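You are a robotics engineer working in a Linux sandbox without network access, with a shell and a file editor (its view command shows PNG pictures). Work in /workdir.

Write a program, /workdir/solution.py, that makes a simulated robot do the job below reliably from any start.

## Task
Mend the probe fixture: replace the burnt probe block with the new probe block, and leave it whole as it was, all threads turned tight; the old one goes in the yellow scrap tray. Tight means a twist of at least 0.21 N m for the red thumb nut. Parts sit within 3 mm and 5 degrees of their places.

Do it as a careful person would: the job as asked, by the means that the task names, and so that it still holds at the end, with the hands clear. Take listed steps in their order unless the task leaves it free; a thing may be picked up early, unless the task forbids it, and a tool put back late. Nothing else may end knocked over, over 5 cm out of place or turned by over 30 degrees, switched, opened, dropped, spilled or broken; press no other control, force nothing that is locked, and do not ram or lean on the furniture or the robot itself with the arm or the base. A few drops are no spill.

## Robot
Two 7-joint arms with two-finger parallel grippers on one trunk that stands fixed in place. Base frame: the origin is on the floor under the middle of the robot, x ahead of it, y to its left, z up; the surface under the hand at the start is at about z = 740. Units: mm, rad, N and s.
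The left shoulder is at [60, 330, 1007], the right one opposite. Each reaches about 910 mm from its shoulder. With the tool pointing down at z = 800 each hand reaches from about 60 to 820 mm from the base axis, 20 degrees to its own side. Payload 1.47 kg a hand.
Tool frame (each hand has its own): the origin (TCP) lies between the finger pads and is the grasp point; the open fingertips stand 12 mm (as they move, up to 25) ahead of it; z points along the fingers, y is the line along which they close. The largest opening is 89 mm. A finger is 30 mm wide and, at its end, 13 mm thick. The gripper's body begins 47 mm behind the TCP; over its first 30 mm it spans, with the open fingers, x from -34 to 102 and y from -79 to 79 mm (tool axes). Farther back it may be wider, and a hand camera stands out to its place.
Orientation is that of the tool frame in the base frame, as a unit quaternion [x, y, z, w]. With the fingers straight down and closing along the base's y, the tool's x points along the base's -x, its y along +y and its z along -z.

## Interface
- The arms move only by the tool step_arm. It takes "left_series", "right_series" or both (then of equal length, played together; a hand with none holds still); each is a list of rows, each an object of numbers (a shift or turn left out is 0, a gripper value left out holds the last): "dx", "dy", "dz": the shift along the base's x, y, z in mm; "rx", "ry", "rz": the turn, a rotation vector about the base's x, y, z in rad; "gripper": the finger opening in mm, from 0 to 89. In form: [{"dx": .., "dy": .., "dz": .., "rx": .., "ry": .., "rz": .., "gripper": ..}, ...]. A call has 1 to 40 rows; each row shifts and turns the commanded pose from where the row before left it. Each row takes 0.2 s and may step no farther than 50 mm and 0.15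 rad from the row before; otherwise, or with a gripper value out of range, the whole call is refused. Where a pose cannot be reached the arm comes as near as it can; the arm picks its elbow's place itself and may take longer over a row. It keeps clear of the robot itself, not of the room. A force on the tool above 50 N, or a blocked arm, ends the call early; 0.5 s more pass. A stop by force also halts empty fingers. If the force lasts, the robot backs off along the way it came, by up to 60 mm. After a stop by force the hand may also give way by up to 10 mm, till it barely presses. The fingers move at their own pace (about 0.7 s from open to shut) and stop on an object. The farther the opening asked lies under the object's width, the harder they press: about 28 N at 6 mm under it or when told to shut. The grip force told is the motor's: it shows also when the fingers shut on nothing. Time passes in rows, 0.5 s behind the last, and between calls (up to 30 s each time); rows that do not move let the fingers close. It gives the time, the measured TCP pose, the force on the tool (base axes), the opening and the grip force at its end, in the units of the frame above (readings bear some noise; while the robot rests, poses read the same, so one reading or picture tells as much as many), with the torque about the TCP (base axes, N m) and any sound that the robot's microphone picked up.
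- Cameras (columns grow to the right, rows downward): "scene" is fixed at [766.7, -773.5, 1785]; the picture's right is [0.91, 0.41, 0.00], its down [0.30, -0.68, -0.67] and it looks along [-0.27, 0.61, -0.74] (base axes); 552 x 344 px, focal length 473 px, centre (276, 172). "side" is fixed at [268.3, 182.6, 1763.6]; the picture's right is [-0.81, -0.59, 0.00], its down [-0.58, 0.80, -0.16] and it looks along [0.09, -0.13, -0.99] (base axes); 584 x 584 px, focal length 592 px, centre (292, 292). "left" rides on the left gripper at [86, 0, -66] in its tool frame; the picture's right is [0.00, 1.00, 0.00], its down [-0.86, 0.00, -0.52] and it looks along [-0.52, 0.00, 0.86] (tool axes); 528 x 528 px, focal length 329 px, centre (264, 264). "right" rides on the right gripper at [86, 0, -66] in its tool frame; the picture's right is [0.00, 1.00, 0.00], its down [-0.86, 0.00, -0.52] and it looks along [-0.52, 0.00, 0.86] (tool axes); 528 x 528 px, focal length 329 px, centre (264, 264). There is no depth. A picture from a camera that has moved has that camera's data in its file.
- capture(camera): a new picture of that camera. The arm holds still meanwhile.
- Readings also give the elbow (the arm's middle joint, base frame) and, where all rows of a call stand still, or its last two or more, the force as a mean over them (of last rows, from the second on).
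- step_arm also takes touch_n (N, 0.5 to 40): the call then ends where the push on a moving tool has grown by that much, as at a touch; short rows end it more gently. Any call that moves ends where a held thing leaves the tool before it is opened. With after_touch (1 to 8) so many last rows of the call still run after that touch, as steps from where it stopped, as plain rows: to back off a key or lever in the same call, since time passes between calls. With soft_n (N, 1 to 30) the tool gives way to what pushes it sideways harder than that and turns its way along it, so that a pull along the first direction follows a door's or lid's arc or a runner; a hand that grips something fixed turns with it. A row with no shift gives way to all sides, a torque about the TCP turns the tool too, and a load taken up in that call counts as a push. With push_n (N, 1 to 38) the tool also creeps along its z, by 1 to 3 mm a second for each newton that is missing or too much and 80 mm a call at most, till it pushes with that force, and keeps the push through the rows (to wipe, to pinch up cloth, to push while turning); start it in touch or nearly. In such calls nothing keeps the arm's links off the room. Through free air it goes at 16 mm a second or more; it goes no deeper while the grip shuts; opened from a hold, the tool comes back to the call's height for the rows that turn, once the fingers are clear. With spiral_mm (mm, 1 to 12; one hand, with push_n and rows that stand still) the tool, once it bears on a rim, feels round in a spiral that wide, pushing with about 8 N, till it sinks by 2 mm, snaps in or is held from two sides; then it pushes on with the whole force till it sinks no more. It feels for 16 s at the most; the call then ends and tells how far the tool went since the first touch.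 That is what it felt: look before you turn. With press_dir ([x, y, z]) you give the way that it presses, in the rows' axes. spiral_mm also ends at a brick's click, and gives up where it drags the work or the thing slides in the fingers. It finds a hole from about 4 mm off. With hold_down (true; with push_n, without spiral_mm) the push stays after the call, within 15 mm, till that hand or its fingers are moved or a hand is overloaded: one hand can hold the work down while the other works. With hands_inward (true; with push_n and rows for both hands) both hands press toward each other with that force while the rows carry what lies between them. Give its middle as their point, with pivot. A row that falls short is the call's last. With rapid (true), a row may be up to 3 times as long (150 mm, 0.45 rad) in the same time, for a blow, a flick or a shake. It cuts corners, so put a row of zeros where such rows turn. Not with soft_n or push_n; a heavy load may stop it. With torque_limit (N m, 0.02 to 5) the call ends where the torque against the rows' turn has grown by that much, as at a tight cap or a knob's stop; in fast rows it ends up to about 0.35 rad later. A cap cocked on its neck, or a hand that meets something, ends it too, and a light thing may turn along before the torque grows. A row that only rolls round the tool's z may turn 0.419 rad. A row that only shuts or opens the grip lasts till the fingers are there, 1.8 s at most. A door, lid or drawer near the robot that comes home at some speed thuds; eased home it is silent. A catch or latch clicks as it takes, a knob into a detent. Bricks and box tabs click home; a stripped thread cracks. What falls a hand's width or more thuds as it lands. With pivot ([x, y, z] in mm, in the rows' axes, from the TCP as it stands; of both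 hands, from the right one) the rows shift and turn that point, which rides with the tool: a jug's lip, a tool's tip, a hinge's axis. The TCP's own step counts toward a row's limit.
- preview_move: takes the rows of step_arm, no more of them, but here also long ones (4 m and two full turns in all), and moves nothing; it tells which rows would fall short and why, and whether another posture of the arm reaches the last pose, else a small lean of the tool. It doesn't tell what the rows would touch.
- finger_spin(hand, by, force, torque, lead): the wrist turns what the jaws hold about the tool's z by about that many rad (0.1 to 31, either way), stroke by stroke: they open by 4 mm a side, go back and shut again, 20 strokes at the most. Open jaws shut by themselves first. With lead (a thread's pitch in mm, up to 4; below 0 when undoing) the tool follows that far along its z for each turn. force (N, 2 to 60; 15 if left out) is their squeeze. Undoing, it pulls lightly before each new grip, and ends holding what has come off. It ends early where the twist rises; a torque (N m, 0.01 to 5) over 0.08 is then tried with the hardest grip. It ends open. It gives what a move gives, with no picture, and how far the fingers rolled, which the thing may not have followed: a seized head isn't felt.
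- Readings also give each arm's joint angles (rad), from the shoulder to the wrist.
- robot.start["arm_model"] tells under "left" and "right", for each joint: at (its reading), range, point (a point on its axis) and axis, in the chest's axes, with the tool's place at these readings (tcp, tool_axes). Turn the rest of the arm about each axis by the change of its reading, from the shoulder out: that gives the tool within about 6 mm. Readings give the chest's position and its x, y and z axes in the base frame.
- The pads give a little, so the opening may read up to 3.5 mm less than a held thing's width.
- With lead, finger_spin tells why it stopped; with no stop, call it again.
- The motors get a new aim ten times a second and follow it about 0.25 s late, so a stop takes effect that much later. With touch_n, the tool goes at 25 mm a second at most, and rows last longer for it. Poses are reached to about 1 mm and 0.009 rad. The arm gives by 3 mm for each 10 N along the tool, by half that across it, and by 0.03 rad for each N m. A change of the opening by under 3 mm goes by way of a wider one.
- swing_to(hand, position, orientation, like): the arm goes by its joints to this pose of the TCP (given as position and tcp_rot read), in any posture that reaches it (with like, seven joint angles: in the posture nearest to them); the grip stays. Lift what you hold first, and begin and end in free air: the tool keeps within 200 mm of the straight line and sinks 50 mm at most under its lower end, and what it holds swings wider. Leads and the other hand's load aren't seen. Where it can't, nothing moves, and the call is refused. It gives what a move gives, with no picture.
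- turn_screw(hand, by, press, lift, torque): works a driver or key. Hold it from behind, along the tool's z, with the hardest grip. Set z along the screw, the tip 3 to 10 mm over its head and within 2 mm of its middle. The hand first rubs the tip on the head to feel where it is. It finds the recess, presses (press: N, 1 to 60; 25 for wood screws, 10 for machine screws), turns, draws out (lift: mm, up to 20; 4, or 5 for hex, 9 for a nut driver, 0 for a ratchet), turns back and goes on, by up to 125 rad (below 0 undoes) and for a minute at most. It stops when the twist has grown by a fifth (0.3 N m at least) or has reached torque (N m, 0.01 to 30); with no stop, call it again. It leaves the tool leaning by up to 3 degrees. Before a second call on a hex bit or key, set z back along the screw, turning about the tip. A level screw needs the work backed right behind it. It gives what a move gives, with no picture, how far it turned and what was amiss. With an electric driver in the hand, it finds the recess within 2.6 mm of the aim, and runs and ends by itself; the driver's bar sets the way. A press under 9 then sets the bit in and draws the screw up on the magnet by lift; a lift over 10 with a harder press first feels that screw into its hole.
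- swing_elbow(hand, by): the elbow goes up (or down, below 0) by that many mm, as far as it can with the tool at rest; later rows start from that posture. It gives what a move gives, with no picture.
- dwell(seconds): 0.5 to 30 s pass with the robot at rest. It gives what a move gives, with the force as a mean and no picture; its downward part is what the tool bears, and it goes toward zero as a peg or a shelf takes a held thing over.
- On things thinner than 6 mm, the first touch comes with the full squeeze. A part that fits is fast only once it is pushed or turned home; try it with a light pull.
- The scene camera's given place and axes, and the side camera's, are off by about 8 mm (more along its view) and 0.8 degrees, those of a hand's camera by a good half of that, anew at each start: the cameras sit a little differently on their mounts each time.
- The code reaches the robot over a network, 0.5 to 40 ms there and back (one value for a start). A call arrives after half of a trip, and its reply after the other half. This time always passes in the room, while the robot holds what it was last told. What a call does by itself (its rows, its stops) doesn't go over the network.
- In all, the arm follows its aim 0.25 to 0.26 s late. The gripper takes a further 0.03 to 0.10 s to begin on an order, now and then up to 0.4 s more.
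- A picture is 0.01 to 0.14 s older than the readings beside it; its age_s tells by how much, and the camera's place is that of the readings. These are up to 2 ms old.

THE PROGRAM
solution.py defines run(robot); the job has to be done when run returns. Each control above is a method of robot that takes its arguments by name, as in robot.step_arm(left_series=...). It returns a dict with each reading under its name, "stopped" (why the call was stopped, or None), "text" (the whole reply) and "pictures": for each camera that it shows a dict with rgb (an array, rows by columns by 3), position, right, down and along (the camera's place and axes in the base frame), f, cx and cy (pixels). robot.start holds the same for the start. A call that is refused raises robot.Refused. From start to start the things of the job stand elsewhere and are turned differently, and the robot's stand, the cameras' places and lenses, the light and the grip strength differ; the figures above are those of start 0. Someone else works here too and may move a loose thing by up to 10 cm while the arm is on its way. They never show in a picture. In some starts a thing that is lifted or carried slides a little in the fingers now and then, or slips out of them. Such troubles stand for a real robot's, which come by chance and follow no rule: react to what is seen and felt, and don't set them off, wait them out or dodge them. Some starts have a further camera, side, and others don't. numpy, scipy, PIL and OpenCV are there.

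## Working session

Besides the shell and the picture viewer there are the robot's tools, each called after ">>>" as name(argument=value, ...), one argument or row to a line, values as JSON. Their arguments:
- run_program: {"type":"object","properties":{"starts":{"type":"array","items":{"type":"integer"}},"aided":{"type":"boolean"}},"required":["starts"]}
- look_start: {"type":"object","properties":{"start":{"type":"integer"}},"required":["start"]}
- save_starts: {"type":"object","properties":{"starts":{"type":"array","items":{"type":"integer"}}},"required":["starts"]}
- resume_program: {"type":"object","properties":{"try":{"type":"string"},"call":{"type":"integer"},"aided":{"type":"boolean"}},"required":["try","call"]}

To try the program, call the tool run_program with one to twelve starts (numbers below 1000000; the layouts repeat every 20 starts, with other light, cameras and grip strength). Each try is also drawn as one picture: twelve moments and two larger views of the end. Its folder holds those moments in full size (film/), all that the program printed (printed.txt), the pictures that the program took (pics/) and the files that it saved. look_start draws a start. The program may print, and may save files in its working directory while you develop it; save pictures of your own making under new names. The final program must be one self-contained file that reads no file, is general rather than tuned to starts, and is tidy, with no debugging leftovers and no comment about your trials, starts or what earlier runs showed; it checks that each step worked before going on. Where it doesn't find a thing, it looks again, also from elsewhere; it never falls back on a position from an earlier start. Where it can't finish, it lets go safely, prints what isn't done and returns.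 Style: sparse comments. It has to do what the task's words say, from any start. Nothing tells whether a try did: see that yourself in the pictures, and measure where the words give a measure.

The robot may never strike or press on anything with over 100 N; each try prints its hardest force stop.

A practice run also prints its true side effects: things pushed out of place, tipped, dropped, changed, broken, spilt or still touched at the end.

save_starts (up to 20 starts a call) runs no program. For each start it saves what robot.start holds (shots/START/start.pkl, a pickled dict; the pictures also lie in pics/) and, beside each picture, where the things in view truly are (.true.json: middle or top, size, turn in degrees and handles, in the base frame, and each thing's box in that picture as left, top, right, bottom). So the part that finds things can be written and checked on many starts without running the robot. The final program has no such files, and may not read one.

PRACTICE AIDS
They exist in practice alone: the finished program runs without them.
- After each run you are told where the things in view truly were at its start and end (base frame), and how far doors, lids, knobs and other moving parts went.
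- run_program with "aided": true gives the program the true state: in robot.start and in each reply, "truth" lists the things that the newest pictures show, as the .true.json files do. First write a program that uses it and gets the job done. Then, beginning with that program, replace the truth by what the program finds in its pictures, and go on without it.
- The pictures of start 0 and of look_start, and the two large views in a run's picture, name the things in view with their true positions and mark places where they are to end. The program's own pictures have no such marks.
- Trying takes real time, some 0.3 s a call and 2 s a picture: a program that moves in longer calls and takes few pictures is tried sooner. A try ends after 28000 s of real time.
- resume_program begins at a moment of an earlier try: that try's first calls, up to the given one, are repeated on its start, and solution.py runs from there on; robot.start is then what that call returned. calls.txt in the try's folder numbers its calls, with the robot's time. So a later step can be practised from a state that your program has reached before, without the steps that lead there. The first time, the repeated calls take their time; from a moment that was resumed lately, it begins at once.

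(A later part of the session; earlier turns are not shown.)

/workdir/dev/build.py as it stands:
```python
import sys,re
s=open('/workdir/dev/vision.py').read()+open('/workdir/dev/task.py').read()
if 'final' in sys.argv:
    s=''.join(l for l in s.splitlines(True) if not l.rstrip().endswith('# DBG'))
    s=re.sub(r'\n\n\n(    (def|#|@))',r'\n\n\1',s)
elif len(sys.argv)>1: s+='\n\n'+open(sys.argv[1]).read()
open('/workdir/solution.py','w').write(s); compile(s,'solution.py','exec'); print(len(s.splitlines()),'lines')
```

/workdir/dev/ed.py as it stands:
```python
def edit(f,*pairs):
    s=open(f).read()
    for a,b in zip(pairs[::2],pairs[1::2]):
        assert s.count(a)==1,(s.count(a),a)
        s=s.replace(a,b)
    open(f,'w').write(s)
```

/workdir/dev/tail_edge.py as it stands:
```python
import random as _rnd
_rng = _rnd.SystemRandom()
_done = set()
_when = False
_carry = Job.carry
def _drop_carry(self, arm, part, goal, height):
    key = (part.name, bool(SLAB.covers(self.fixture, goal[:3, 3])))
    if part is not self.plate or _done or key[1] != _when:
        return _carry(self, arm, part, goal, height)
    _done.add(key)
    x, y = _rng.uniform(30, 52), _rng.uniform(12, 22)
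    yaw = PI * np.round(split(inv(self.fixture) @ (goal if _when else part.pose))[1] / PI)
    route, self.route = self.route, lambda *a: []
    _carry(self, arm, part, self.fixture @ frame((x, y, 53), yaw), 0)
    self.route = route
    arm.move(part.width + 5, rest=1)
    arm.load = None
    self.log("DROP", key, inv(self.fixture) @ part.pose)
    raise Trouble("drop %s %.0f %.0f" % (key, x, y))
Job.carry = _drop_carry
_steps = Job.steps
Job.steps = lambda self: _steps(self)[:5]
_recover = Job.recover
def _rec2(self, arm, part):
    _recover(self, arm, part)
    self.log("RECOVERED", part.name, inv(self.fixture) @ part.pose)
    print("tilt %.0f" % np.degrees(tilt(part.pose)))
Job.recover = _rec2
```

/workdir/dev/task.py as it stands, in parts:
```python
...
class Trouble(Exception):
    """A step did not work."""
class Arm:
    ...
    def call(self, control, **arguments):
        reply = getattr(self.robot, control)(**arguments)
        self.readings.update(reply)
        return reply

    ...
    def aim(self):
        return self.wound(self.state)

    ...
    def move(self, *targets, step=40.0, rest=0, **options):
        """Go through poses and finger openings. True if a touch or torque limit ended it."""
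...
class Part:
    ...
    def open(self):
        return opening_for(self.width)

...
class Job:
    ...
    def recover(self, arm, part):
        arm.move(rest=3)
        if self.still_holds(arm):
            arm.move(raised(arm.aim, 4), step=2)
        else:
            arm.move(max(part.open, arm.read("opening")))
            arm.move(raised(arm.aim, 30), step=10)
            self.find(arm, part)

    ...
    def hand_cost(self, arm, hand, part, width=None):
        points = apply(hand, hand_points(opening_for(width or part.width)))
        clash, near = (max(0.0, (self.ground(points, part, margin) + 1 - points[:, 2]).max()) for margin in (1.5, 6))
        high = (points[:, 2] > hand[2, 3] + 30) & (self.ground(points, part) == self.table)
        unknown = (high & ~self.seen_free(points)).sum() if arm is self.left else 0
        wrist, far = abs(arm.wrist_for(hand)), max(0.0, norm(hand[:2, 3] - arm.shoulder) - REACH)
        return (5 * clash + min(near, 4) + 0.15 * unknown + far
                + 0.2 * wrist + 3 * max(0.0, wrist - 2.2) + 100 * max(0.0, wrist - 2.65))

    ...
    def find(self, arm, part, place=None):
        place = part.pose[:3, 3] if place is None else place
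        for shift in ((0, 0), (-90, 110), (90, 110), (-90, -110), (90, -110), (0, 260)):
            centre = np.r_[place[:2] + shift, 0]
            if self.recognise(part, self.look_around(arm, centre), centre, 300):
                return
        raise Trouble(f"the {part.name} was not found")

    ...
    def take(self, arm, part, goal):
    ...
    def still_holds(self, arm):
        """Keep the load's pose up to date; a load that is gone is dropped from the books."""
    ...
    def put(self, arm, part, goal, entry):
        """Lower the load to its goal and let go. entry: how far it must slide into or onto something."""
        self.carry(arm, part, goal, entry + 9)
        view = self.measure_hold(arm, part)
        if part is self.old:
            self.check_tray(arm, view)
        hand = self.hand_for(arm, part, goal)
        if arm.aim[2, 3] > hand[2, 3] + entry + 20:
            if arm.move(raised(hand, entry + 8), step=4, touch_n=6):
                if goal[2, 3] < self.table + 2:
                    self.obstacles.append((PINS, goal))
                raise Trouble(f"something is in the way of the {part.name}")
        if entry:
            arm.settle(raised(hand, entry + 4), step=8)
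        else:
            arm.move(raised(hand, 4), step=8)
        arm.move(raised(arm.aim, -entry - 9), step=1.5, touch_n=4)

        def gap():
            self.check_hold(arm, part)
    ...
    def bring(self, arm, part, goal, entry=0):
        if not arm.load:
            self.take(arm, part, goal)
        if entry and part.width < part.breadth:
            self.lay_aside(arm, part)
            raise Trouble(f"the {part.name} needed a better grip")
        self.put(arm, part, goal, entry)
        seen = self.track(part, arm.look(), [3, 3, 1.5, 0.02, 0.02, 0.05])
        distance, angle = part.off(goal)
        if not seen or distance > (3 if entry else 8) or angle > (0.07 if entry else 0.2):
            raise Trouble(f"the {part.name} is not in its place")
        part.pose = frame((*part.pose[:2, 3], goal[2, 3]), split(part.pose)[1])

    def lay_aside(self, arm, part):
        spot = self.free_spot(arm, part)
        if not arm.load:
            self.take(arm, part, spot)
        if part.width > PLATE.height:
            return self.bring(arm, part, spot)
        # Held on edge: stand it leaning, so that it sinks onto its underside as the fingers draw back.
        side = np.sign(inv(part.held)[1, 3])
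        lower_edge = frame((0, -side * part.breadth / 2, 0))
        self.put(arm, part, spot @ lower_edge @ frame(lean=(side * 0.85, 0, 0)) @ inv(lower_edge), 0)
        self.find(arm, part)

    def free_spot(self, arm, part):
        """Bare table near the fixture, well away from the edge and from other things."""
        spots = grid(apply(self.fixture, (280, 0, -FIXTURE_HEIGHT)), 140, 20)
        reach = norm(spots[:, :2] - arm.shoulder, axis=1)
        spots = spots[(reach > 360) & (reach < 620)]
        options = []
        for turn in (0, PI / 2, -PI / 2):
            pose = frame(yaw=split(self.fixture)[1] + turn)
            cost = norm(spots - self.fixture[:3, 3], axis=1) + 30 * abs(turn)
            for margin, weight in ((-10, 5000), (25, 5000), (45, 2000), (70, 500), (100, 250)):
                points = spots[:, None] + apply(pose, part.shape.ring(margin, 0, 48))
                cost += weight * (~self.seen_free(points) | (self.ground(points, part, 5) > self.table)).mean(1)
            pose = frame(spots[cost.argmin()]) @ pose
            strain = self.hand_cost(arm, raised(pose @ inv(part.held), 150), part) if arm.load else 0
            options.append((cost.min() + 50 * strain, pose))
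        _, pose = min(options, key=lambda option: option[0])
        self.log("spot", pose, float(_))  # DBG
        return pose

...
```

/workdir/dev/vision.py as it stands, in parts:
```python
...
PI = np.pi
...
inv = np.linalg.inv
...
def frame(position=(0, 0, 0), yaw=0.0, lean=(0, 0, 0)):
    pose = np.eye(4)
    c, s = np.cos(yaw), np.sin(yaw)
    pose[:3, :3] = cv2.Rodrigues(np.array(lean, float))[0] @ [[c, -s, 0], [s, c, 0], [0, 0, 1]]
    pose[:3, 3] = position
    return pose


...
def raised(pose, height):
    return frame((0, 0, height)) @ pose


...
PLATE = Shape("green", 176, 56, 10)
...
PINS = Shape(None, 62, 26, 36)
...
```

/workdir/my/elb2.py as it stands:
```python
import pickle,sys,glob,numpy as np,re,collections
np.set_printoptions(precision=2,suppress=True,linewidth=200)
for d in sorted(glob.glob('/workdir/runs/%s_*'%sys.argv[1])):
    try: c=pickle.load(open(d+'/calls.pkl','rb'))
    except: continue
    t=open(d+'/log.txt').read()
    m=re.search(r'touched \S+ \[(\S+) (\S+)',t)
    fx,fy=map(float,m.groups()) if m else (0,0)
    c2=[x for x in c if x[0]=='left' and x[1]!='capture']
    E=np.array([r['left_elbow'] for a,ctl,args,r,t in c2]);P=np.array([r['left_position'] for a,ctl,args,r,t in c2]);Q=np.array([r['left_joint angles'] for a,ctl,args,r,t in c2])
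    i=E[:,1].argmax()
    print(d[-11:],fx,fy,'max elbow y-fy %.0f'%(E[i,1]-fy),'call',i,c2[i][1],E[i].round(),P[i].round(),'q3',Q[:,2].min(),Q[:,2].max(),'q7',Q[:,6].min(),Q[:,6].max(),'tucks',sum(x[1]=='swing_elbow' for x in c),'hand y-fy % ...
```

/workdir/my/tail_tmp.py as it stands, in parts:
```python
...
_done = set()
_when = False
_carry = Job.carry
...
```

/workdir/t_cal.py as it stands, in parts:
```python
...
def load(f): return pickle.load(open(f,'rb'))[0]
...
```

```bash
cd /workdir && for s in 120 125 139; do echo == $s; sed -n '/DROP/,$p' runs/031_start$s/log.txt | grep -v candidate | cut -c1-190 | head -24; done; python3 - <<'E'
import pickle,numpy as np
C=pickle.load(open('/workdir/runs/031_start120/calls.pkl','rb'))
for c in C:
    r=c[3]
    if 288<r['time_s']<306: print(c[1],c[2] if c[1]!='swing_to' else '',r['time_s'],r['left_position'],r['left_elbow'],r['left_joint angles'],r['left_ft_force'],(r['stopped'] or '')[:60])
E
```

```text
== 120
258 DROP ('guard plate', False) [33.5 20.7 52.9 y0.4 t0.2]
258 TROUBLE drop ('guard plate', False) 34 21
273 found guard plate [409.6 47.3 817.3 y80.6 t89.9]
273 RECOVERED guard plate [27.3 38.1 27.1 y-9.4 t89.9]
273 spot [507.5 440.0 740.2 y-180.0 t0.0] 640.96
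273   grasp guard plate [0.0 -40.0 5.0 y0.0 t90.0] 11.62 -1.04
285   track guard plate [409.5 47.4 816.6 y79.8 t90.0] 0.99
289   track guard plate [409.4 47.7 816.9 y80.9 t90.0] 0.98
291   holds guard plate [0.0 -5.0 -40.3 y1.0 t90.0] 10.30 15.80
302 TROUBLE stopped in row 3 (left hand): the arm was blocked; the commanded pose is now the measured one
304 RECOVERED guard plate [401.2 -61.7 13.0 y89.1 t49.3]
304 spot [507.5 440.0 740.2 y-180.0 t0.0] 711.86
305 TROUBLE stopped in row 1 (left hand): the arm was blocked; the commanded pose is now the measured one
307 RECOVERED guard plate [398.9 -63.6 13.1 y88.6 t48.8]
307 spot [507.5 440.0 740.2 y-180.0 t0.0] 711.86
308 TROUBLE the left hand fell short of its place
310 RECOVERED guard plate [397.1 -66.5 17.1 y88.8 t48.2]
310 spot [507.5 440.0 740.2 y-180.0 t0.0] 711.86
312 TROUBLE stopped in row 1 (left hand): the arm was blocked (hand on something outside); the commanded pose is now the measured one
314 RECOVERED guard plate [399.2 -65.1 13.6 y88.5 t48.7]
314 spot [507.5 440.0 740.2 y-180.0 t0.0] 711.86
315 TROUBLE the left hand fell short of its place
317 RECOVERED guard plate [399.4 -67.9 16.1 y88.9 t48.8]
317 spot [507.5 440.0 740.2 y-180.0 t0.0] 711.86
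== 125
260 DROP ('guard plate', False) [50.9 17.8 53.4 y0.2 t0.1]
260 TROUBLE drop ('guard plate', False) 51 19
276 found guard plate [348.9 -29.5 818.5 y76.4 t89.6]
276 RECOVERED guard plate [49.7 48.6 28.1 y-13.6 t89.6]
276 spot [417.4 140.8 740.3 y-180.0 t0.0] 565.29
276   grasp guard plate [0.0 -40.0 5.0 y0.0 t90.0] 10.41 -0.91
287   track guard plate [348.8 -28.8 817.3 y75.8 t89.7] 1.00
293   track guard plate [348.5 -29.2 816.3 y76.9 t89.7] 0.97
294   holds guard plate [-0.6 -5.0 -40.9 y0.8 t90.0] 9.90 19.60
304   in hand [-0.6 -5.5 -41.2 y0.7 t89.9] 0.83 9.90 19.20
309   gap -2.40 [0.4 0.4] [-0.3, -0.7, -0.2]
327 found guard plate [418.8 133.5 741.9 y179.8 t0.0]
== 139
255 DROP ('guard plate', False) [36.2 14.7 52.2 y0.2 t0.2]
255 TROUBLE drop ('guard plate', False) 36 14
270 found guard plate [332.8 54.4 793.2 y92.5 t13.2]
270 RECOVERED guard plate [33.6 64.3 3.1 y2.5 t13.2]
270 spot [457.2 240.9 740.1 y180.0 t0.0] 405.61
270   grasp guard plate [0.0 0.0 27.0 y0.0 t0.0] 7.19 -0.72
282   track guard plate [333.7 54.5 792.7 y92.5 t13.2] 0.55
287   track guard plate [333.3 54.5 792.7 y92.5 t13.2] 0.58
289 TROUBLE the fingers did not close on the guard plate
305 found guard plate [338.4 54.1 793.2 y91.5 t13.9]
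305 RECOVERED guard plate [33.2 58.7 3.0 y1.5 t13.9]
305 spot [497.2 240.9 740.1 y180.0 t0.0] 418.95
305   grasp guard plate [0.0 21.5 27.0 y0.0 t0.0] 10.34 -0.71
316   track guard plate [338.8 54.2 793.0 y91.3 t13.8] 0.58
320   track guard plate [338.7 54.1 793.0 y91.3 t13.8] 0.68
322   holds guard plate [-0.0 -21.5 -27.0 y0.0 t0.1] 14.30 24.50
330   in hand [-0.6 -22.3 -27.1 y-0.1 t0.1] 0.57 14.30 23.90
330   slid? [-0.4 -21.6 -33.4 y-0.1 t0.0] 0.95
334   gap -3.77 [ 1.5 -0.1] [0.4, 0.2, 0.3]
338   track guard plate [498.6 240.8 739.8 y-180.0 t0.1] 0.97Traceback (most recent call last):
  File "<stdin>", line 5, in <module>
KeyError: 'time_s'
```

View /workdir/runs/031_start120/film.png

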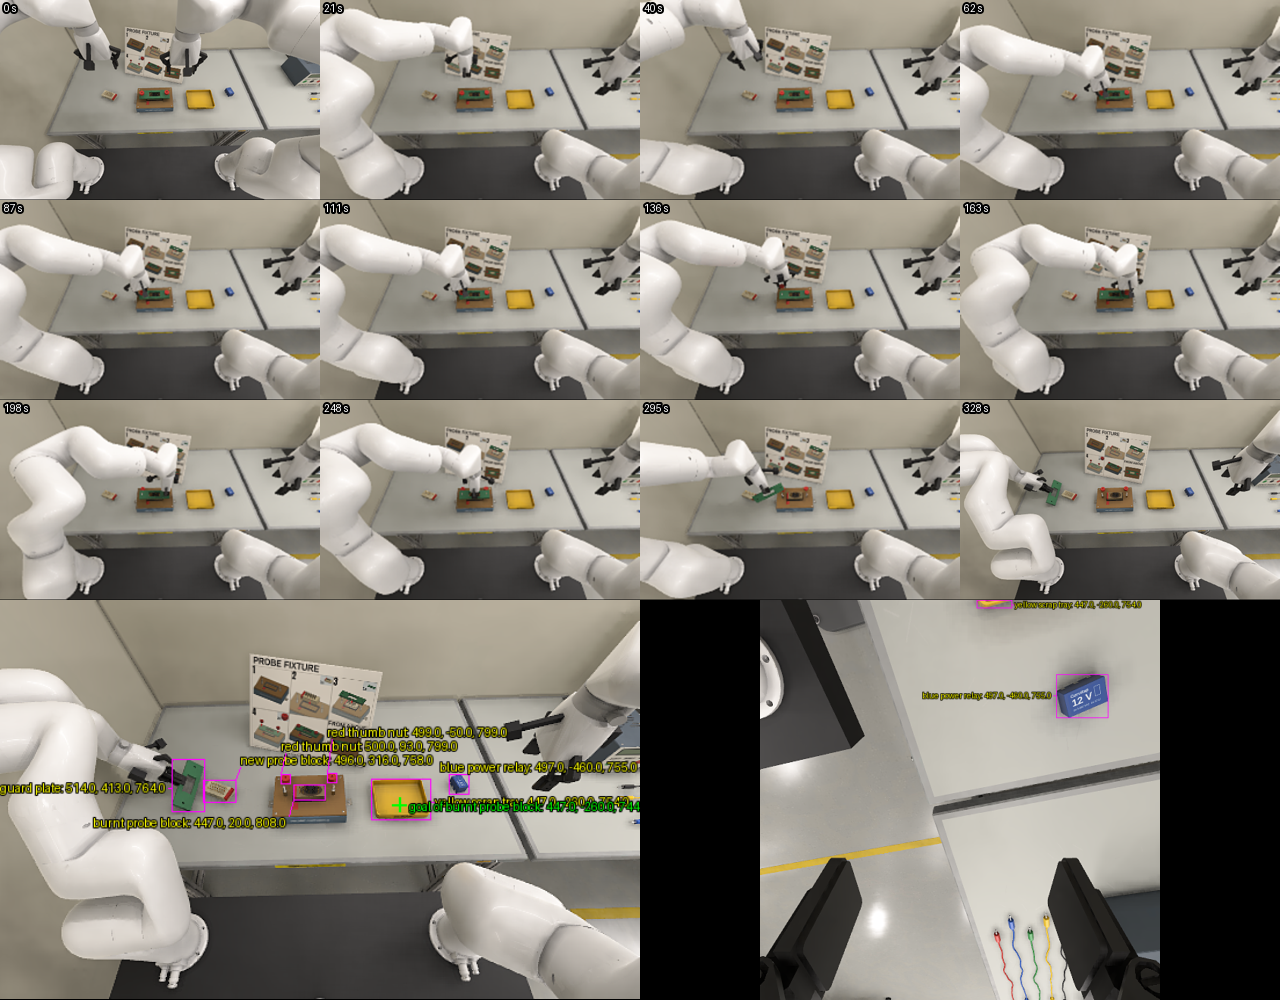

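```bash
cd /workdir && python3 - <<'E'
import sys; sys.path.insert(0,'dev')
from ed import edit
edit('dev/task.py',
'''        return (5 * clash + min(near, 4) + 0.15 * unknown + far
''','''        outward = max(0.0, hand[0, 2], -arm.side * hand[1, 2])
        return (5 * clash + min(near, 4) + 0.15 * unknown + far + 10 * outward ** 2
''',
'''                if goal[2, 3] < self.table + 2:
                    self.obstacles.append((PINS, goal))
''','',
'''        if arm.aim[2, 3] > hand[2, 3] + entry + 20:
            if arm.move(raised(hand, entry + 8), step=4, touch_n=6):
                raise Trouble(f"something is in the way of the {part.name}")
''','''        if arm.aim[2, 3] > hand[2, 3] + entry + 20 and arm.move(raised(hand, entry + 8), step=4, touch_n=6):
            raise Trouble(f"something is in the way of the {part.name}")
''',
'''        spot = self.free_spot(arm, part)
        if not arm.load:
            self.take(arm, part, spot)
        if part.width > PLATE.height:
            return self.bring(arm, part, spot)
        # Held on edge: stand it leaning, so that it sinks onto its underside as the fingers draw back.
        side = np.sign(inv(part.held)[1, 3])
        lower_edge = frame((0, -side * part.breadth / 2, 0))
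        self.put(arm, part, spot @ lower_edge @ frame(lean=(side * 0.85, 0, 0)) @ inv(lower_edge), 0)
        self.find(arm, part)
''','''        if not arm.load:
            self.take(arm, part, self.free_spot(arm, part))
        spot = self.free_spot(arm, part)
        try:
            (self.bring if part.width > PLATE.height else self.tip_over)(arm, part, spot)
        except Trouble:
            if self.still_holds(arm):
                self.obstacles.append((PINS, spot))
            raise

    def tip_over(self, arm, part, spot):
        """Stand a plate that is held on edge at a slant, so that it sinks flat as the fingers draw back."""
        side = np.sign(inv(part.held)[1, 3])
        lower_edge = frame((0, -side * part.breadth / 2, 0))
        self.put(arm, part, spot @ lower_edge @ frame(lean=(side * 1.1, 0, 0)) @ inv(lower_edge), 0)
        self.find(arm, part)
''',
'for turn in (0, PI / 2, -PI / 2):','for turn in (0, PI / 2, -PI / 2, PI):',
)
E
sed -i 's/x, y = .*/x, y = _rng.uniform(38, 52), _rng.uniform(18, 22)/; s/_when = False/_when = _rng.random() < 0.4/; s/\[:5\]/[:8 if _when else 5]/' dev/tail_edge.py && cat dev/tail.py dev/tail_edge.py > my/tail_tmp.py && python3 dev/build.py my/tail_tmp.py
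```

```text
1150 lines
```

>>> run_program(
  starts=[120,121,123,124,127,135,139,128,131,137],
  aided=true,
)

```text
start 120: the program ran to its end; ended at 578 s after 375 calls; force stops 0; side effects: none; picture: runs/032_start120/film.png
truly, at the start (base frame, mm): new probe block middle [496.0, 316.0, 758.0], turned 66.0 degrees; guard plate middle [447.0, 20.0, 817.0], turned -90.0 degrees; red thumb nut middle [447.0, 92.0, 832.0], turned -90.0 degrees; red thumb nut middle [447.0, -52.0, 832.0], turned -90.0 degrees; burnt probe block middle [447.0, 20.0, 808.0], turned -90.0 degrees; scrap tray top [447.0, -260.0, 744.0], turned -90.0 degrees; yellow scrap tray middle [447.0, -260.0, 754.0], turned -90.0 degrees; leaflet middle [733.0, 12.0, 873.0], turned -106.0 degrees
truly, at the end (base frame, mm): new probe block middle [447.0, 20.0, 808.0], turned -90.0 degrees; guard plate middle [447.0, 20.0, 817.0], turned -90.0 degrees; red thumb nut middle [501.0, 93.0, 799.0], turned -74.0 degrees; red thumb nut middle [499.0, -51.0, 799.0], turned -62.0 degrees; burnt probe block middle [445.0, -259.0, 762.0], turned -90.0 degrees; scrap tray top [447.0, -260.0, 744.0], turned -90.0 degrees; blue power relay middle [497.0, -460.0, 755.0], turned -78.0 degrees; yellow scrap tray middle [447.0, -260.0, 754.0], turned -90.0 degrees
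341 the new block was not where it had been
tilt 0
422 drop ('guard plate', True) 50 18
tilt 90
462 stopped in row 7 (left hand): the held thing left the tool; the comman
tilt 90
522 the guard plate needed a better grip
tilt 0
The new block is fitted, both nuts are tight and the burnt block is in the scrap tray.

start 121: the program ran to its end; ended at 521 s after 335 calls; force stops 0; side effects: none; picture: runs/032_start121/film.png
truly, at the start (base frame, mm): new probe block middle [644.0, 246.0, 758.0], turned -133.0 degrees; guard plate middle [547.0, 20.0, 817.0], turned -90.0 degrees; red thumb nut middle [547.0, 92.0, 832.0], turned -90.0 degrees; red thumb nut middle [547.0, -52.0, 832.0], turned -90.0 degrees; burnt probe block middle [547.0, 20.0, 808.0], turned -90.0 degrees; scrap tray top [547.0, -260.0, 744.0], turned -90.0 degrees; yellow scrap tray middle [547.0, -260.0, 754.0], turned -90.0 degrees
truly, at the end (base frame, mm): new probe block middle [547.0, 20.0, 808.0], turned -90.0 degrees; guard plate middle [547.0, 20.0, 817.0], turned -90.0 degrees; red thumb nut middle [598.0, 93.0, 799.0], turned -80.0 degrees; red thumb nut middle [599.0, -52.0, 799.0], turned -66.0 degrees; burnt probe block middle [546.0, -259.0, 762.0], turned -90.0 degrees; scrap tray top [547.0, -260.0, 744.0], turned -90.0 degrees; blue power relay middle [597.0, -460.0, 755.0], turned -78.0 degrees; yellow scrap tray middle [547.0, -260.0, 754.0], turned -90.0 degrees
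398 drop ('guard plate', True) 47 19
tilt 90
463 the guard plate needed a better grip
tilt 2
The new block is fitted, both nuts are tight and the burnt block is in the scrap tray.

start 123: the program ran to its end; ended at 570 s after 385 calls; force stops 0; side effects: none; picture: runs/032_start123/film.png
truly, at the start (base frame, mm): new probe block middle [517.0, 221.0, 758.0], turned 176.0 degrees; guard plate middle [397.0, 20.0, 817.0], turned -90.0 degrees; red thumb nut middle [397.0, 92.0, 832.0], turned -90.0 degrees; red thumb nut middle [397.0, -52.0, 832.0], turned -90.0 degrees; burnt probe block middle [397.0, 20.0, 808.0], turned -90.0 degrees; scrap tray top [397.0, -260.0, 744.0], turned -90.0 degrees; yellow scrap tray middle [397.0, -260.0, 754.0], turned -90.0 degrees
truly, at the end (base frame, mm): new probe block middle [397.0, 20.0, 808.0], turned -90.0 degrees; guard plate middle [396.0, 20.0, 817.0], turned -90.0 degrees; red thumb nut middle [451.0, 92.0, 799.0], turned -72.0 degrees; red thumb nut middle [451.0, -52.0, 799.0], turned -61.0 degrees; burnt probe block middle [396.0, -261.0, 762.0], turned -90.0 degrees; scrap tray top [397.0, -260.0, 744.0], turned -90.0 degrees; blue power relay middle [447.0, -460.0, 755.0], turned -78.0 degrees; yellow scrap tray middle [397.0, -260.0, 754.0], turned -90.0 degrees
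358 the new block slipped
359 stopped in row 2 (left hand): the held thing left the tool; the comman
tilt 1
393 stopped in row 1 (left hand): the held thing left the tool; the comman
tilt 6
462 drop ('guard plate', True) 41 21
tilt 50
512 the guard plate needed a better grip
tilt 0
The new block is fitted, both nuts are tight and the burnt block is in the scrap tray.

start 124: the program ran to its end; ended at 338 s after 195 calls; force stops 0; side effects: none; picture: runs/032_start124/film.png
truly, at the start (base frame, mm): new probe block middle [686.0, 257.0, 758.0], turned -89.0 degrees; guard plate middle [547.0, 20.0, 817.0], turned -90.0 degrees; red thumb nut middle [547.0, 92.0, 832.0], turned -90.0 degrees; red thumb nut middle [547.0, -52.0, 832.0], turned -90.0 degrees; burnt probe block middle [547.0, 20.0, 808.0], turned -90.0 degrees; scrap tray top [547.0, -260.0, 744.0], turned -90.0 degrees; yellow scrap tray middle [547.0, -260.0, 754.0], turned -90.0 degrees
truly, at the end (base frame, mm): new probe block middle [686.0, 257.0, 758.0], turned -89.0 degrees; guard plate middle [516.0, 342.0, 745.0], turned 91.0 degrees; red thumb nut middle [600.0, 91.0, 799.0], turned -81.0 degrees; red thumb nut middle [600.0, -53.0, 799.0], turned -73.0 degrees; burnt probe block middle [547.0, 20.0, 808.0], turned -90.0 degrees; scrap tray top [547.0, -260.0, 744.0], turned -90.0 degrees; blue power relay middle [597.0, -460.0, 755.0], turned -78.0 degrees; yellow scrap tray middle [547.0, -260.0, 754.0], turned -90.0 degrees
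268 drop ('guard plate', False) 52 19
tilt 90
The new block is fitted, both nuts are tight and the burnt block is in the scrap tray.

start 127: the program ran to its end; ended at 320 s after 182 calls; force stops 0; side effects: none; picture: runs/032_start127/film.png
truly, at the start (base frame, mm): new probe block middle [522.0, 127.0, 758.0], turned 121.0 degrees; guard plate middle [397.0, -80.0, 817.0], turned -90.0 degrees; red thumb nut middle [397.0, -8.0, 832.0], turned -90.0 degrees; red thumb nut middle [397.0, -152.0, 832.0], turned -90.0 degrees; burnt probe block middle [397.0, -80.0, 808.0], turned -90.0 degrees; scrap tray top [397.0, -360.0, 744.0], turned -90.0 degrees; yellow scrap tray middle [397.0, -360.0, 754.0], turned -90.0 degrees; leaflet middle [727.0, -105.0, 873.0], turned -93.0 degrees
truly, at the end (base frame, mm): new probe block middle [522.0, 127.0, 758.0], turned 121.0 degrees; guard plate middle [457.0, 263.0, 745.0], turned 0.0 degrees; red thumb nut middle [449.0, -7.0, 799.0], turned -63.0 degrees; red thumb nut middle [449.0, -153.0, 799.0], turned -49.0 degrees; burnt probe block middle [397.0, -80.0, 808.0], turned -90.0 degrees; scrap tray top [397.0, -360.0, 744.0], turned -90.0 degrees; blue power relay middle [447.0, -560.0, 755.0], turned -78.0 degrees; yellow scrap tray middle [397.0, -360.0, 754.0], turned -90.0 degrees
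260 drop ('guard plate', False) 40 21
tilt 4
The new block is fitted, both nuts are tight and the burnt block is in the scrap tray.

start 135: the program ran to its end; ended at 351 s after 196 calls; force stops 0; side effects: none; picture: runs/032_start135/film.png
truly, at the start (base frame, mm): new probe block middle [470.0, 127.0, 758.0], turned 16.0 degrees; guard plate middle [397.0, -130.0, 817.0], turned -90.0 degrees; red thumb nut middle [397.0, -58.0, 832.0], turned -90.0 degrees; red thumb nut middle [397.0, -202.0, 832.0], turned -90.0 degrees; burnt probe block middle [397.0, -130.0, 808.0], turned -90.0 degrees; scrap tray top [397.0, -410.0, 744.0], turned -90.0 degrees; leaflet middle [645.0, -267.0, 873.0], turned -93.0 degrees; yellow scrap tray middle [397.0, -410.0, 754.0], turned -90.0 degrees; blue power relay middle [447.0, -610.0, 755.0], turned -78.0 degrees
truly, at the end (base frame, mm): new probe block middle [470.0, 127.0, 758.0], turned 16.0 degrees; guard plate middle [538.0, 266.0, 745.0], turned 1.0 degrees; red thumb nut middle [450.0, -58.0, 799.0], turned -61.0 degrees; red thumb nut middle [450.0, -203.0, 799.0], turned -51.0 degrees; burnt probe block middle [397.0, -130.0, 808.0], turned -90.0 degrees; scrap tray top [397.0, -410.0, 744.0], turned -90.0 degrees; blue power relay middle [447.0, -610.0, 755.0], turned -78.0 degrees; yellow scrap tray middle [397.0, -410.0, 754.0], turned -90.0 degrees
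265 drop ('guard plate', False) 52 18
tilt 90
311 something is in the way of the guard plate
tilt 63
The new block is fitted, both nuts are tight and the burnt block is in the scrap tray.

start 139: the program ran to its end; ended at 310 s after 179 calls; force stops 0; side effects: none; picture: runs/032_start139/film.png
truly, at the start (base frame, mm): new probe block middle [461.0, 370.0, 758.0], turned -93.0 degrees; guard plate middle [397.0, 20.0, 817.0], turned -90.0 degrees; red thumb nut middle [397.0, 92.0, 832.0], turned -90.0 degrees; red thumb nut middle [397.0, -52.0, 832.0], turned -90.0 degrees; burnt probe block middle [397.0, 20.0, 808.0], turned -90.0 degrees; scrap tray top [397.0, -260.0, 744.0], turned -90.0 degrees; yellow scrap tray middle [397.0, -260.0, 754.0], turned -90.0 degrees; leaflet middle [663.0, -113.0, 873.0], turned -93.0 degrees
truly, at the end (base frame, mm): new probe block middle [461.0, 370.0, 758.0], turned -93.0 degrees; guard plate middle [498.0, 239.0, 745.0], turned 0.0 degrees; red thumb nut middle [449.0, 92.0, 799.0], turned -68.0 degrees; red thumb nut middle [449.0, -52.0, 799.0], turned -54.0 degrees; burnt probe block middle [397.0, 20.0, 808.0], turned -90.0 degrees; scrap tray top [397.0, -260.0, 744.0], turned -90.0 degrees; blue power relay middle [447.0, -460.0, 755.0], turned -78.0 degrees; yellow scrap tray middle [397.0, -260.0, 754.0], turned -90.0 degrees
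256 drop ('guard plate', False) 50 21
tilt 31
The new block is fitted, both nuts are tight and the burnt block is in the scrap tray.

start 128: the program ran to its end; ended at 337 s after 195 calls; force stops 0; side effects: none; picture: runs/032_start128/film.png
truly, at the start (base frame, mm): new probe block middle [390.0, 253.0, 758.0], turned 20.0 degrees; guard plate middle [447.0, 20.0, 817.0], turned -90.0 degrees; red thumb nut middle [447.0, 92.0, 832.0], turned -90.0 degrees; red thumb nut middle [447.0, -52.0, 832.0], turned -90.0 degrees; burnt probe block middle [447.0, 20.0, 808.0], turned -90.0 degrees; scrap tray top [447.0, -260.0, 744.0], turned -90.0 degrees; yellow scrap tray middle [447.0, -260.0, 754.0], turned -90.0 degrees; leaflet middle [736.0, -21.0, 873.0], turned -96.0 degrees; blue power relay middle [497.0, -460.0, 755.0], turned -78.0 degrees
truly, at the end (base frame, mm): new probe block middle [390.0, 253.0, 758.0], turned 20.0 degrees; guard plate middle [552.0, 338.0, 745.0], turned 90.0 degrees; red thumb nut middle [502.0, 93.0, 799.0], turned -72.0 degrees; red thumb nut middle [500.0, -51.0, 799.0], turned -65.0 degrees; burnt probe block middle [447.0, 20.0, 808.0], turned -90.0 degrees; scrap tray top [447.0, -260.0, 744.0], turned -90.0 degrees; blue power relay middle [497.0, -460.0, 755.0], turned -78.0 degrees; yellow scrap tray middle [447.0, -260.0, 754.0], turned -90.0 degrees
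265 drop ('guard plate', False) 39 19
tilt 90
The new block is fitted, both nuts are tight and the burnt block is in the scrap tray.

start 131: the program ran to its end; ended at 338 s after 191 calls; force stops 0; side effects: none; picture: runs/032_start131/film.png
truly, at the start (base frame, mm): new probe block middle [717.0, 349.0, 758.0], turned 124.0 degrees; guard plate middle [497.0, 70.0, 817.0], turned -90.0 degrees; red thumb nut middle [497.0, 142.0, 832.0], turned -90.0 degrees; red thumb nut middle [497.0, -2.0, 832.0], turned -90.0 degrees; burnt probe block middle [497.0, 70.0, 808.0], turned -90.0 degrees; scrap tray top [497.0, -210.0, 744.0], turned -90.0 degrees; yellow scrap tray middle [497.0, -210.0, 754.0], turned -90.0 degrees
truly, at the end (base frame, mm): new probe block middle [717.0, 349.0, 758.0], turned 124.0 degrees; guard plate middle [480.0, 390.0, 745.0], turned 90.0 degrees; red thumb nut middle [550.0, 142.0, 799.0], turned -83.0 degrees; red thumb nut middle [549.0, -3.0, 799.0], turned -70.0 degrees; burnt probe block middle [497.0, 70.0, 808.0], turned -90.0 degrees; scrap tray top [497.0, -210.0, 744.0], turned -90.0 degrees; blue power relay middle [547.0, -410.0, 755.0], turned -78.0 degrees; yellow scrap tray middle [497.0, -210.0, 754.0], turned -90.0 degrees
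267 drop ('guard plate', False) 45 20
tilt 90
The new block is fitted, both nuts are tight and the burnt block is in the scrap tray.

start 137: the program ran to its end; ended at 332 s after 186 calls; force stops 0; side effects: none; picture: runs/032_start137/film.png
truly, at the start (base frame, mm): new probe block middle [298.0, 199.0, 758.0], turned 148.0 degrees; guard plate middle [397.0, -30.0, 817.0], turned -90.0 degrees; red thumb nut middle [397.0, 42.0, 832.0], turned -90.0 degrees; red thumb nut middle [397.0, -102.0, 832.0], turned -90.0 degrees; burnt probe block middle [397.0, -30.0, 808.0], turned -90.0 degrees; scrap tray top [397.0, -310.0, 744.0], turned -90.0 degrees; yellow scrap tray middle [397.0, -310.0, 754.0], turned -90.0 degrees; leaflet middle [648.0, -142.0, 873.0], turned -72.0 degrees; blue power relay middle [447.0, -510.0, 755.0], turned -78.0 degrees
truly, at the end (base frame, mm): new probe block middle [298.0, 199.0, 758.0], turned 148.0 degrees; guard plate middle [477.0, 289.0, 745.0], turned 90.0 degrees; red thumb nut middle [449.0, 42.0, 799.0], turned -64.0 degrees; red thumb nut middle [450.0, -102.0, 799.0], turned -43.0 degrees; burnt probe block middle [397.0, -30.0, 808.0], turned -90.0 degrees; scrap tray top [397.0, -310.0, 744.0], turned -90.0 degrees; blue power relay middle [447.0, -510.0, 755.0], turned -78.0 degrees; yellow scrap tray middle [397.0, -310.0, 754.0], turned -90.0 degrees
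261 drop ('guard plate', False) 44 18
tilt 90
The new block is fitted, both nuts are tight and the burnt block is in the scrap tray.
```

```bash
cd /workdir && for s in 135; do echo == $s; sed -n '/DROP/,$p' runs/032_start$s/log.txt | grep -v candidate | cut -c1-190 | head -24; done; grep -v candidate runs/032_start123/log.txt | sed -n '/fit the new/,/refit/p' | cut -c1-150; python3 - <<'E'
import pickle,numpy as np
C=pickle.load(open('/workdir/runs/032_start135/calls.pkl','rb'))
for c in C:
    r=c[3]
    if 300<r.get('time_s',0)<313: print(c[1],c[2] if c[1]!='swing_to' else '',r['time_s'],r['left_position'],r['left_elbow'],r['left_joint angles'],r['left_ft_force'],(r['stopped'] or '')[:60])
E
python3 my/elb2.py 032
```

```text
== 135
265 DROP ('guard plate', False) [52.6 18.3 53.5 y0.0 t0.3]
265 TROUBLE drop ('guard plate', False) 52 18
281 found guard plate [358.8 -87.1 817.0 y80.2 t90.1]
281 RECOVERED guard plate [43.2 38.5 27.0 y-9.8 t90.1]
281 spot [417.5 269.7 740.2 y180.0 t0.0] 502.83
281   grasp guard plate [0.0 -40.0 5.0 y0.0 t90.0] 21.52 -0.79
293   track guard plate [358.6 -86.9 816.8 y79.3 t90.1] 1.00
297   track guard plate [358.6 -87.1 817.3 y79.7 t90.1] 1.00
298   holds guard plate [-0.0 -5.0 -39.6 y0.1 t90.0] 9.70 23.30
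298 spot [397.5 189.7 740.2 y-90.0 t0.0] 963.01
309   in hand [-0.0 -4.8 -39.5 y0.0 t90.1] 0.89 9.70 22.80
311 TROUBLE something is in the way of the guard plate
313 RECOVERED guard plate [320.7 -13.2 -3.8 y180.0 t63.2]
313 spot [537.5 269.7 740.2 y180.0 t0.0] 1203.30
326   in hand [0.6 -4.6 -39.8 y0.1 t90.1] 1.08 9.70 22.80
330   gap -1.11 [ 0.3 -0.4] [0.0, -0.1, 0.0]
347 found guard plate [538.4 265.6 740.6 y-179.5 t0.0]
333 == fit the new block elbows 1303.80 1275.30
333   grasp new block [0.0 0.0 35.5 y180.0 t0.0] 1.44 0.18
339   track new block [517.4 220.2 740.7 y-3.5 t0.4] 0.97
346   track new block [518.0 220.4 740.7 y-3.7 t0.6] 0.87
347   holds new block [-0.8 0.0 -35.4 y-180.0 t0.4] 43.90 24.80
358 TROUBLE the new block slipped
359 TROUBLE stopped in row 2 (left hand): the held thing left the tool; the commanded pose is now the measured one
374 found new block [383.6 16.8 798.8 y91.7 t1.3]
374 RECOVERED new block [-2.8 13.7 8.5 y1.6 t1.3]
374   grasp new block [0.0 0.0 35.5 y0.0 t0.0] 0.33 -0.77
381   track new block [383.8 17.0 798.8 y91.6 t1.2] 1.00
387   track new block [384.2 17.0 798.4 y91.6 t1.0] 0.96
389   holds new block [-0.2 0.0 -36.4 y0.0 t0.3] 44.10 27.30
392   in hand [-0.1 -0.0 -36.4 y0.0 t0.4] 0.47 36.10 0.00
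392   slid? [5.1 0.4 -49.0 y0.1 t4.9] 0.86
393 TROUBLE stopped in row 1 (left hand): the held thing left the tool; the commanded pose is now the measured one
408 found new block [396.2 24.6 795.1 y90.2 t6.0]
408 RECOVERED new block [5.0 1.1 4.8 y0.2 t6.0]
408   grasp new block [0.0 0.0 35.5 y0.0 t0.0] 0.35 -0.83
418   track new block [396.5 24.7 794.9 y90.3 t6.0] 0.98
422   track new block [396.6 24.8 794.7 y90.3 t5.7] 0.93
424   holds new block [-0.8 0.0 -36.0 y0.0 t0.6] 44.20 27.40
428   in hand [-0.9 -0.7 -36.3 y0.0 t0.5] 0.91 44.20 27.30
433   gap 0.90 [ 0.  -0.5] [-0.1, 0.3, -0.1]
433   gap 0.90 [ 0.  -0.5] [-0.1, 0.3, -0.1]
433   gap 0.90 [ 0.  -0.5] [-0.1, 0.3, -0.1]
437   track new block [397.2 19.5 790.8 y90.0 t0.5] 1.00
437 == refit the guard plate elbows 1296.00 1275.20
step_arm {'left_series': 4, 'touch_n': 15} 300.5 [352.7, -86.8, 872.9] [137.6, 239.2, 1280.0] [0.798, 0.246, 0.175, 2.019, -0.068, 0.885, -0.73] [0.8, 0.8, -1.9] 
step_arm {'left_series': 12} 303.4 [371.7, 31.9, 862.4] [85.8, 302.5, 1302.8] [0.733, -0.047, 0.079, 2.466, -0.276, 0.6, 0.707] [0.2, -0.1, -0.1] 
step_arm {'left_series': 12} 306.4 [391.8, 150.5, 859.3] [25.2, 337.0, 1300.6] [0.4, -0.293, 0.124, 2.806, -0.541, 0.323, 2.11] [0.1, 0.3, -1.5] 
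step_arm {'left_series': 4} 307.7 [397.4, 190.0, 841.7] [21.9, 316.1, 1302.1] [0.059, -0.298, 0.297, 2.904, -0.716, 0.11, 2.632] [-0.4, 0.1, -2.1] 
dwell {'seconds': 0.5} 308.7 [397.7, 189.7, 841.9] [21.9, 316.1, 1302.1] [0.061, -0.298, 0.297, 2.902, -0.716, 0.112, 2.632] [-0.3, -0.4, -2.4] 
step_arm {'left_series': 8, 'touch_n': 6} 310.8 [397.7, 190.2, 823.3] [45.3, 296.8, 1302.4] [-0.237, -0.229, 0.538, 2.876, -0.965, 0.019, 2.848] [-0.7, -0.4, -1.6] stopped in row 7 (left hand): the force on the tool changed 
step_arm {'left_series': 3} 311.9 [397.1, 190.5, 823.8] [44.0, 296.7, 1301.6] [-0.22, -0.234, 0.531, 2.878, -0.951, 0.03, 2.84] [-0.9, -0.7, -0.5] 
step_arm {'left_series': 2} 312.8 [396.7, 190.4, 827.5] [39.5, 303.8, 1300.5] [-0.141, -0.248, 0.466, 2.889, -0.883, 0.049, 2.78] [0.2, 0.0, -1.1] 
32_start120 447.8 20.0 max elbow y-fy 345 call 182 step_arm [ 197.  365. 1270.] [506. 440. 764.] q3 -0.403 0.454 q7 -2.276 2.258 tucks 0 hand y-fy 421
32_start121 547.5 20.6 max elbow y-fy 315 call 167 step_arm [ 172.  336. 1283.] [487. 340. 780.] q3 -0.757 0.414 q7 -2.267 2.147 tucks 0 hand y-fy 350
32_start123 397.3 19.6 max elbow y-fy 332 call 136 step_arm [  58.  352. 1306.] [437. 359. 886.] q3 -0.342 1.454 q7 -2.258 2.381 tucks 0 hand y-fy 350
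32_start124 547.8 19.9 max elbow y-fy 321 call 155 step_arm [ 162.  341. 1288.] [511. 341. 801.] q3 -0.766 0.529 q7 -2.229 2.178 tucks 0 hand y-fy 350
32_start127 397.3 -79.9 max elbow y-fy 432 call 154 step_arm [  89.  352. 1302.] [456. 239. 886.] q3 -0.853 0.438 q7 -2.272 2.436 tucks 0 hand y-fy 350
32_start128 446.3 19.7 max elbow y-fy 318 call 159 step_arm [  93.  338. 1305.] [537. 339. 885.] q3 -0.398 0.401 q7 -2.267 2.244 tucks 0 hand y-fy 349
32_start131 497.3 69.6 max elbow y-fy 266 call 162 swing_to [  70.  336. 1301.] [ 490.  420. 1040.] q3 -0.686 0.353 q7 -2.269 2.206 tucks 0 hand y-fy 350
32_start135 397.3 -130.3 max elbow y-fy 470 call 155 step_arm [ 206.  339. 1267.] [538. 268. 802.] q3 -1.084 0.538 q7 -2.215 2.848 tucks 0 hand y-fy 409
32_start137 396.7 -30.7 max elbow y-fy 398 call 147 step_arm [ 142.  368. 1292.] [476. 291. 802.] q3 -0.681 0.744 q7 -2.269 3.075 tucks 0 hand y-fy 350
32_start139 397.2 20.8 max elbow y-fy 353 call 133 swing_to [  12.  374. 1298.] [338.  74. 888.] q3 -0.389 0.36 q7 -2.243 2.325 tucks 0 hand y-fy 350
```

```bash
cd /workdir && python3 - <<'E'
import sys; sys.path.insert(0,'dev')
from ed import edit
edit('dev/task.py','''        arm.move(rest=3)
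''','''        arm.call("dwell", seconds=0.5)
''')
E
python3 dev/build.py dev/tail.py
```

```text
1122 lines
```

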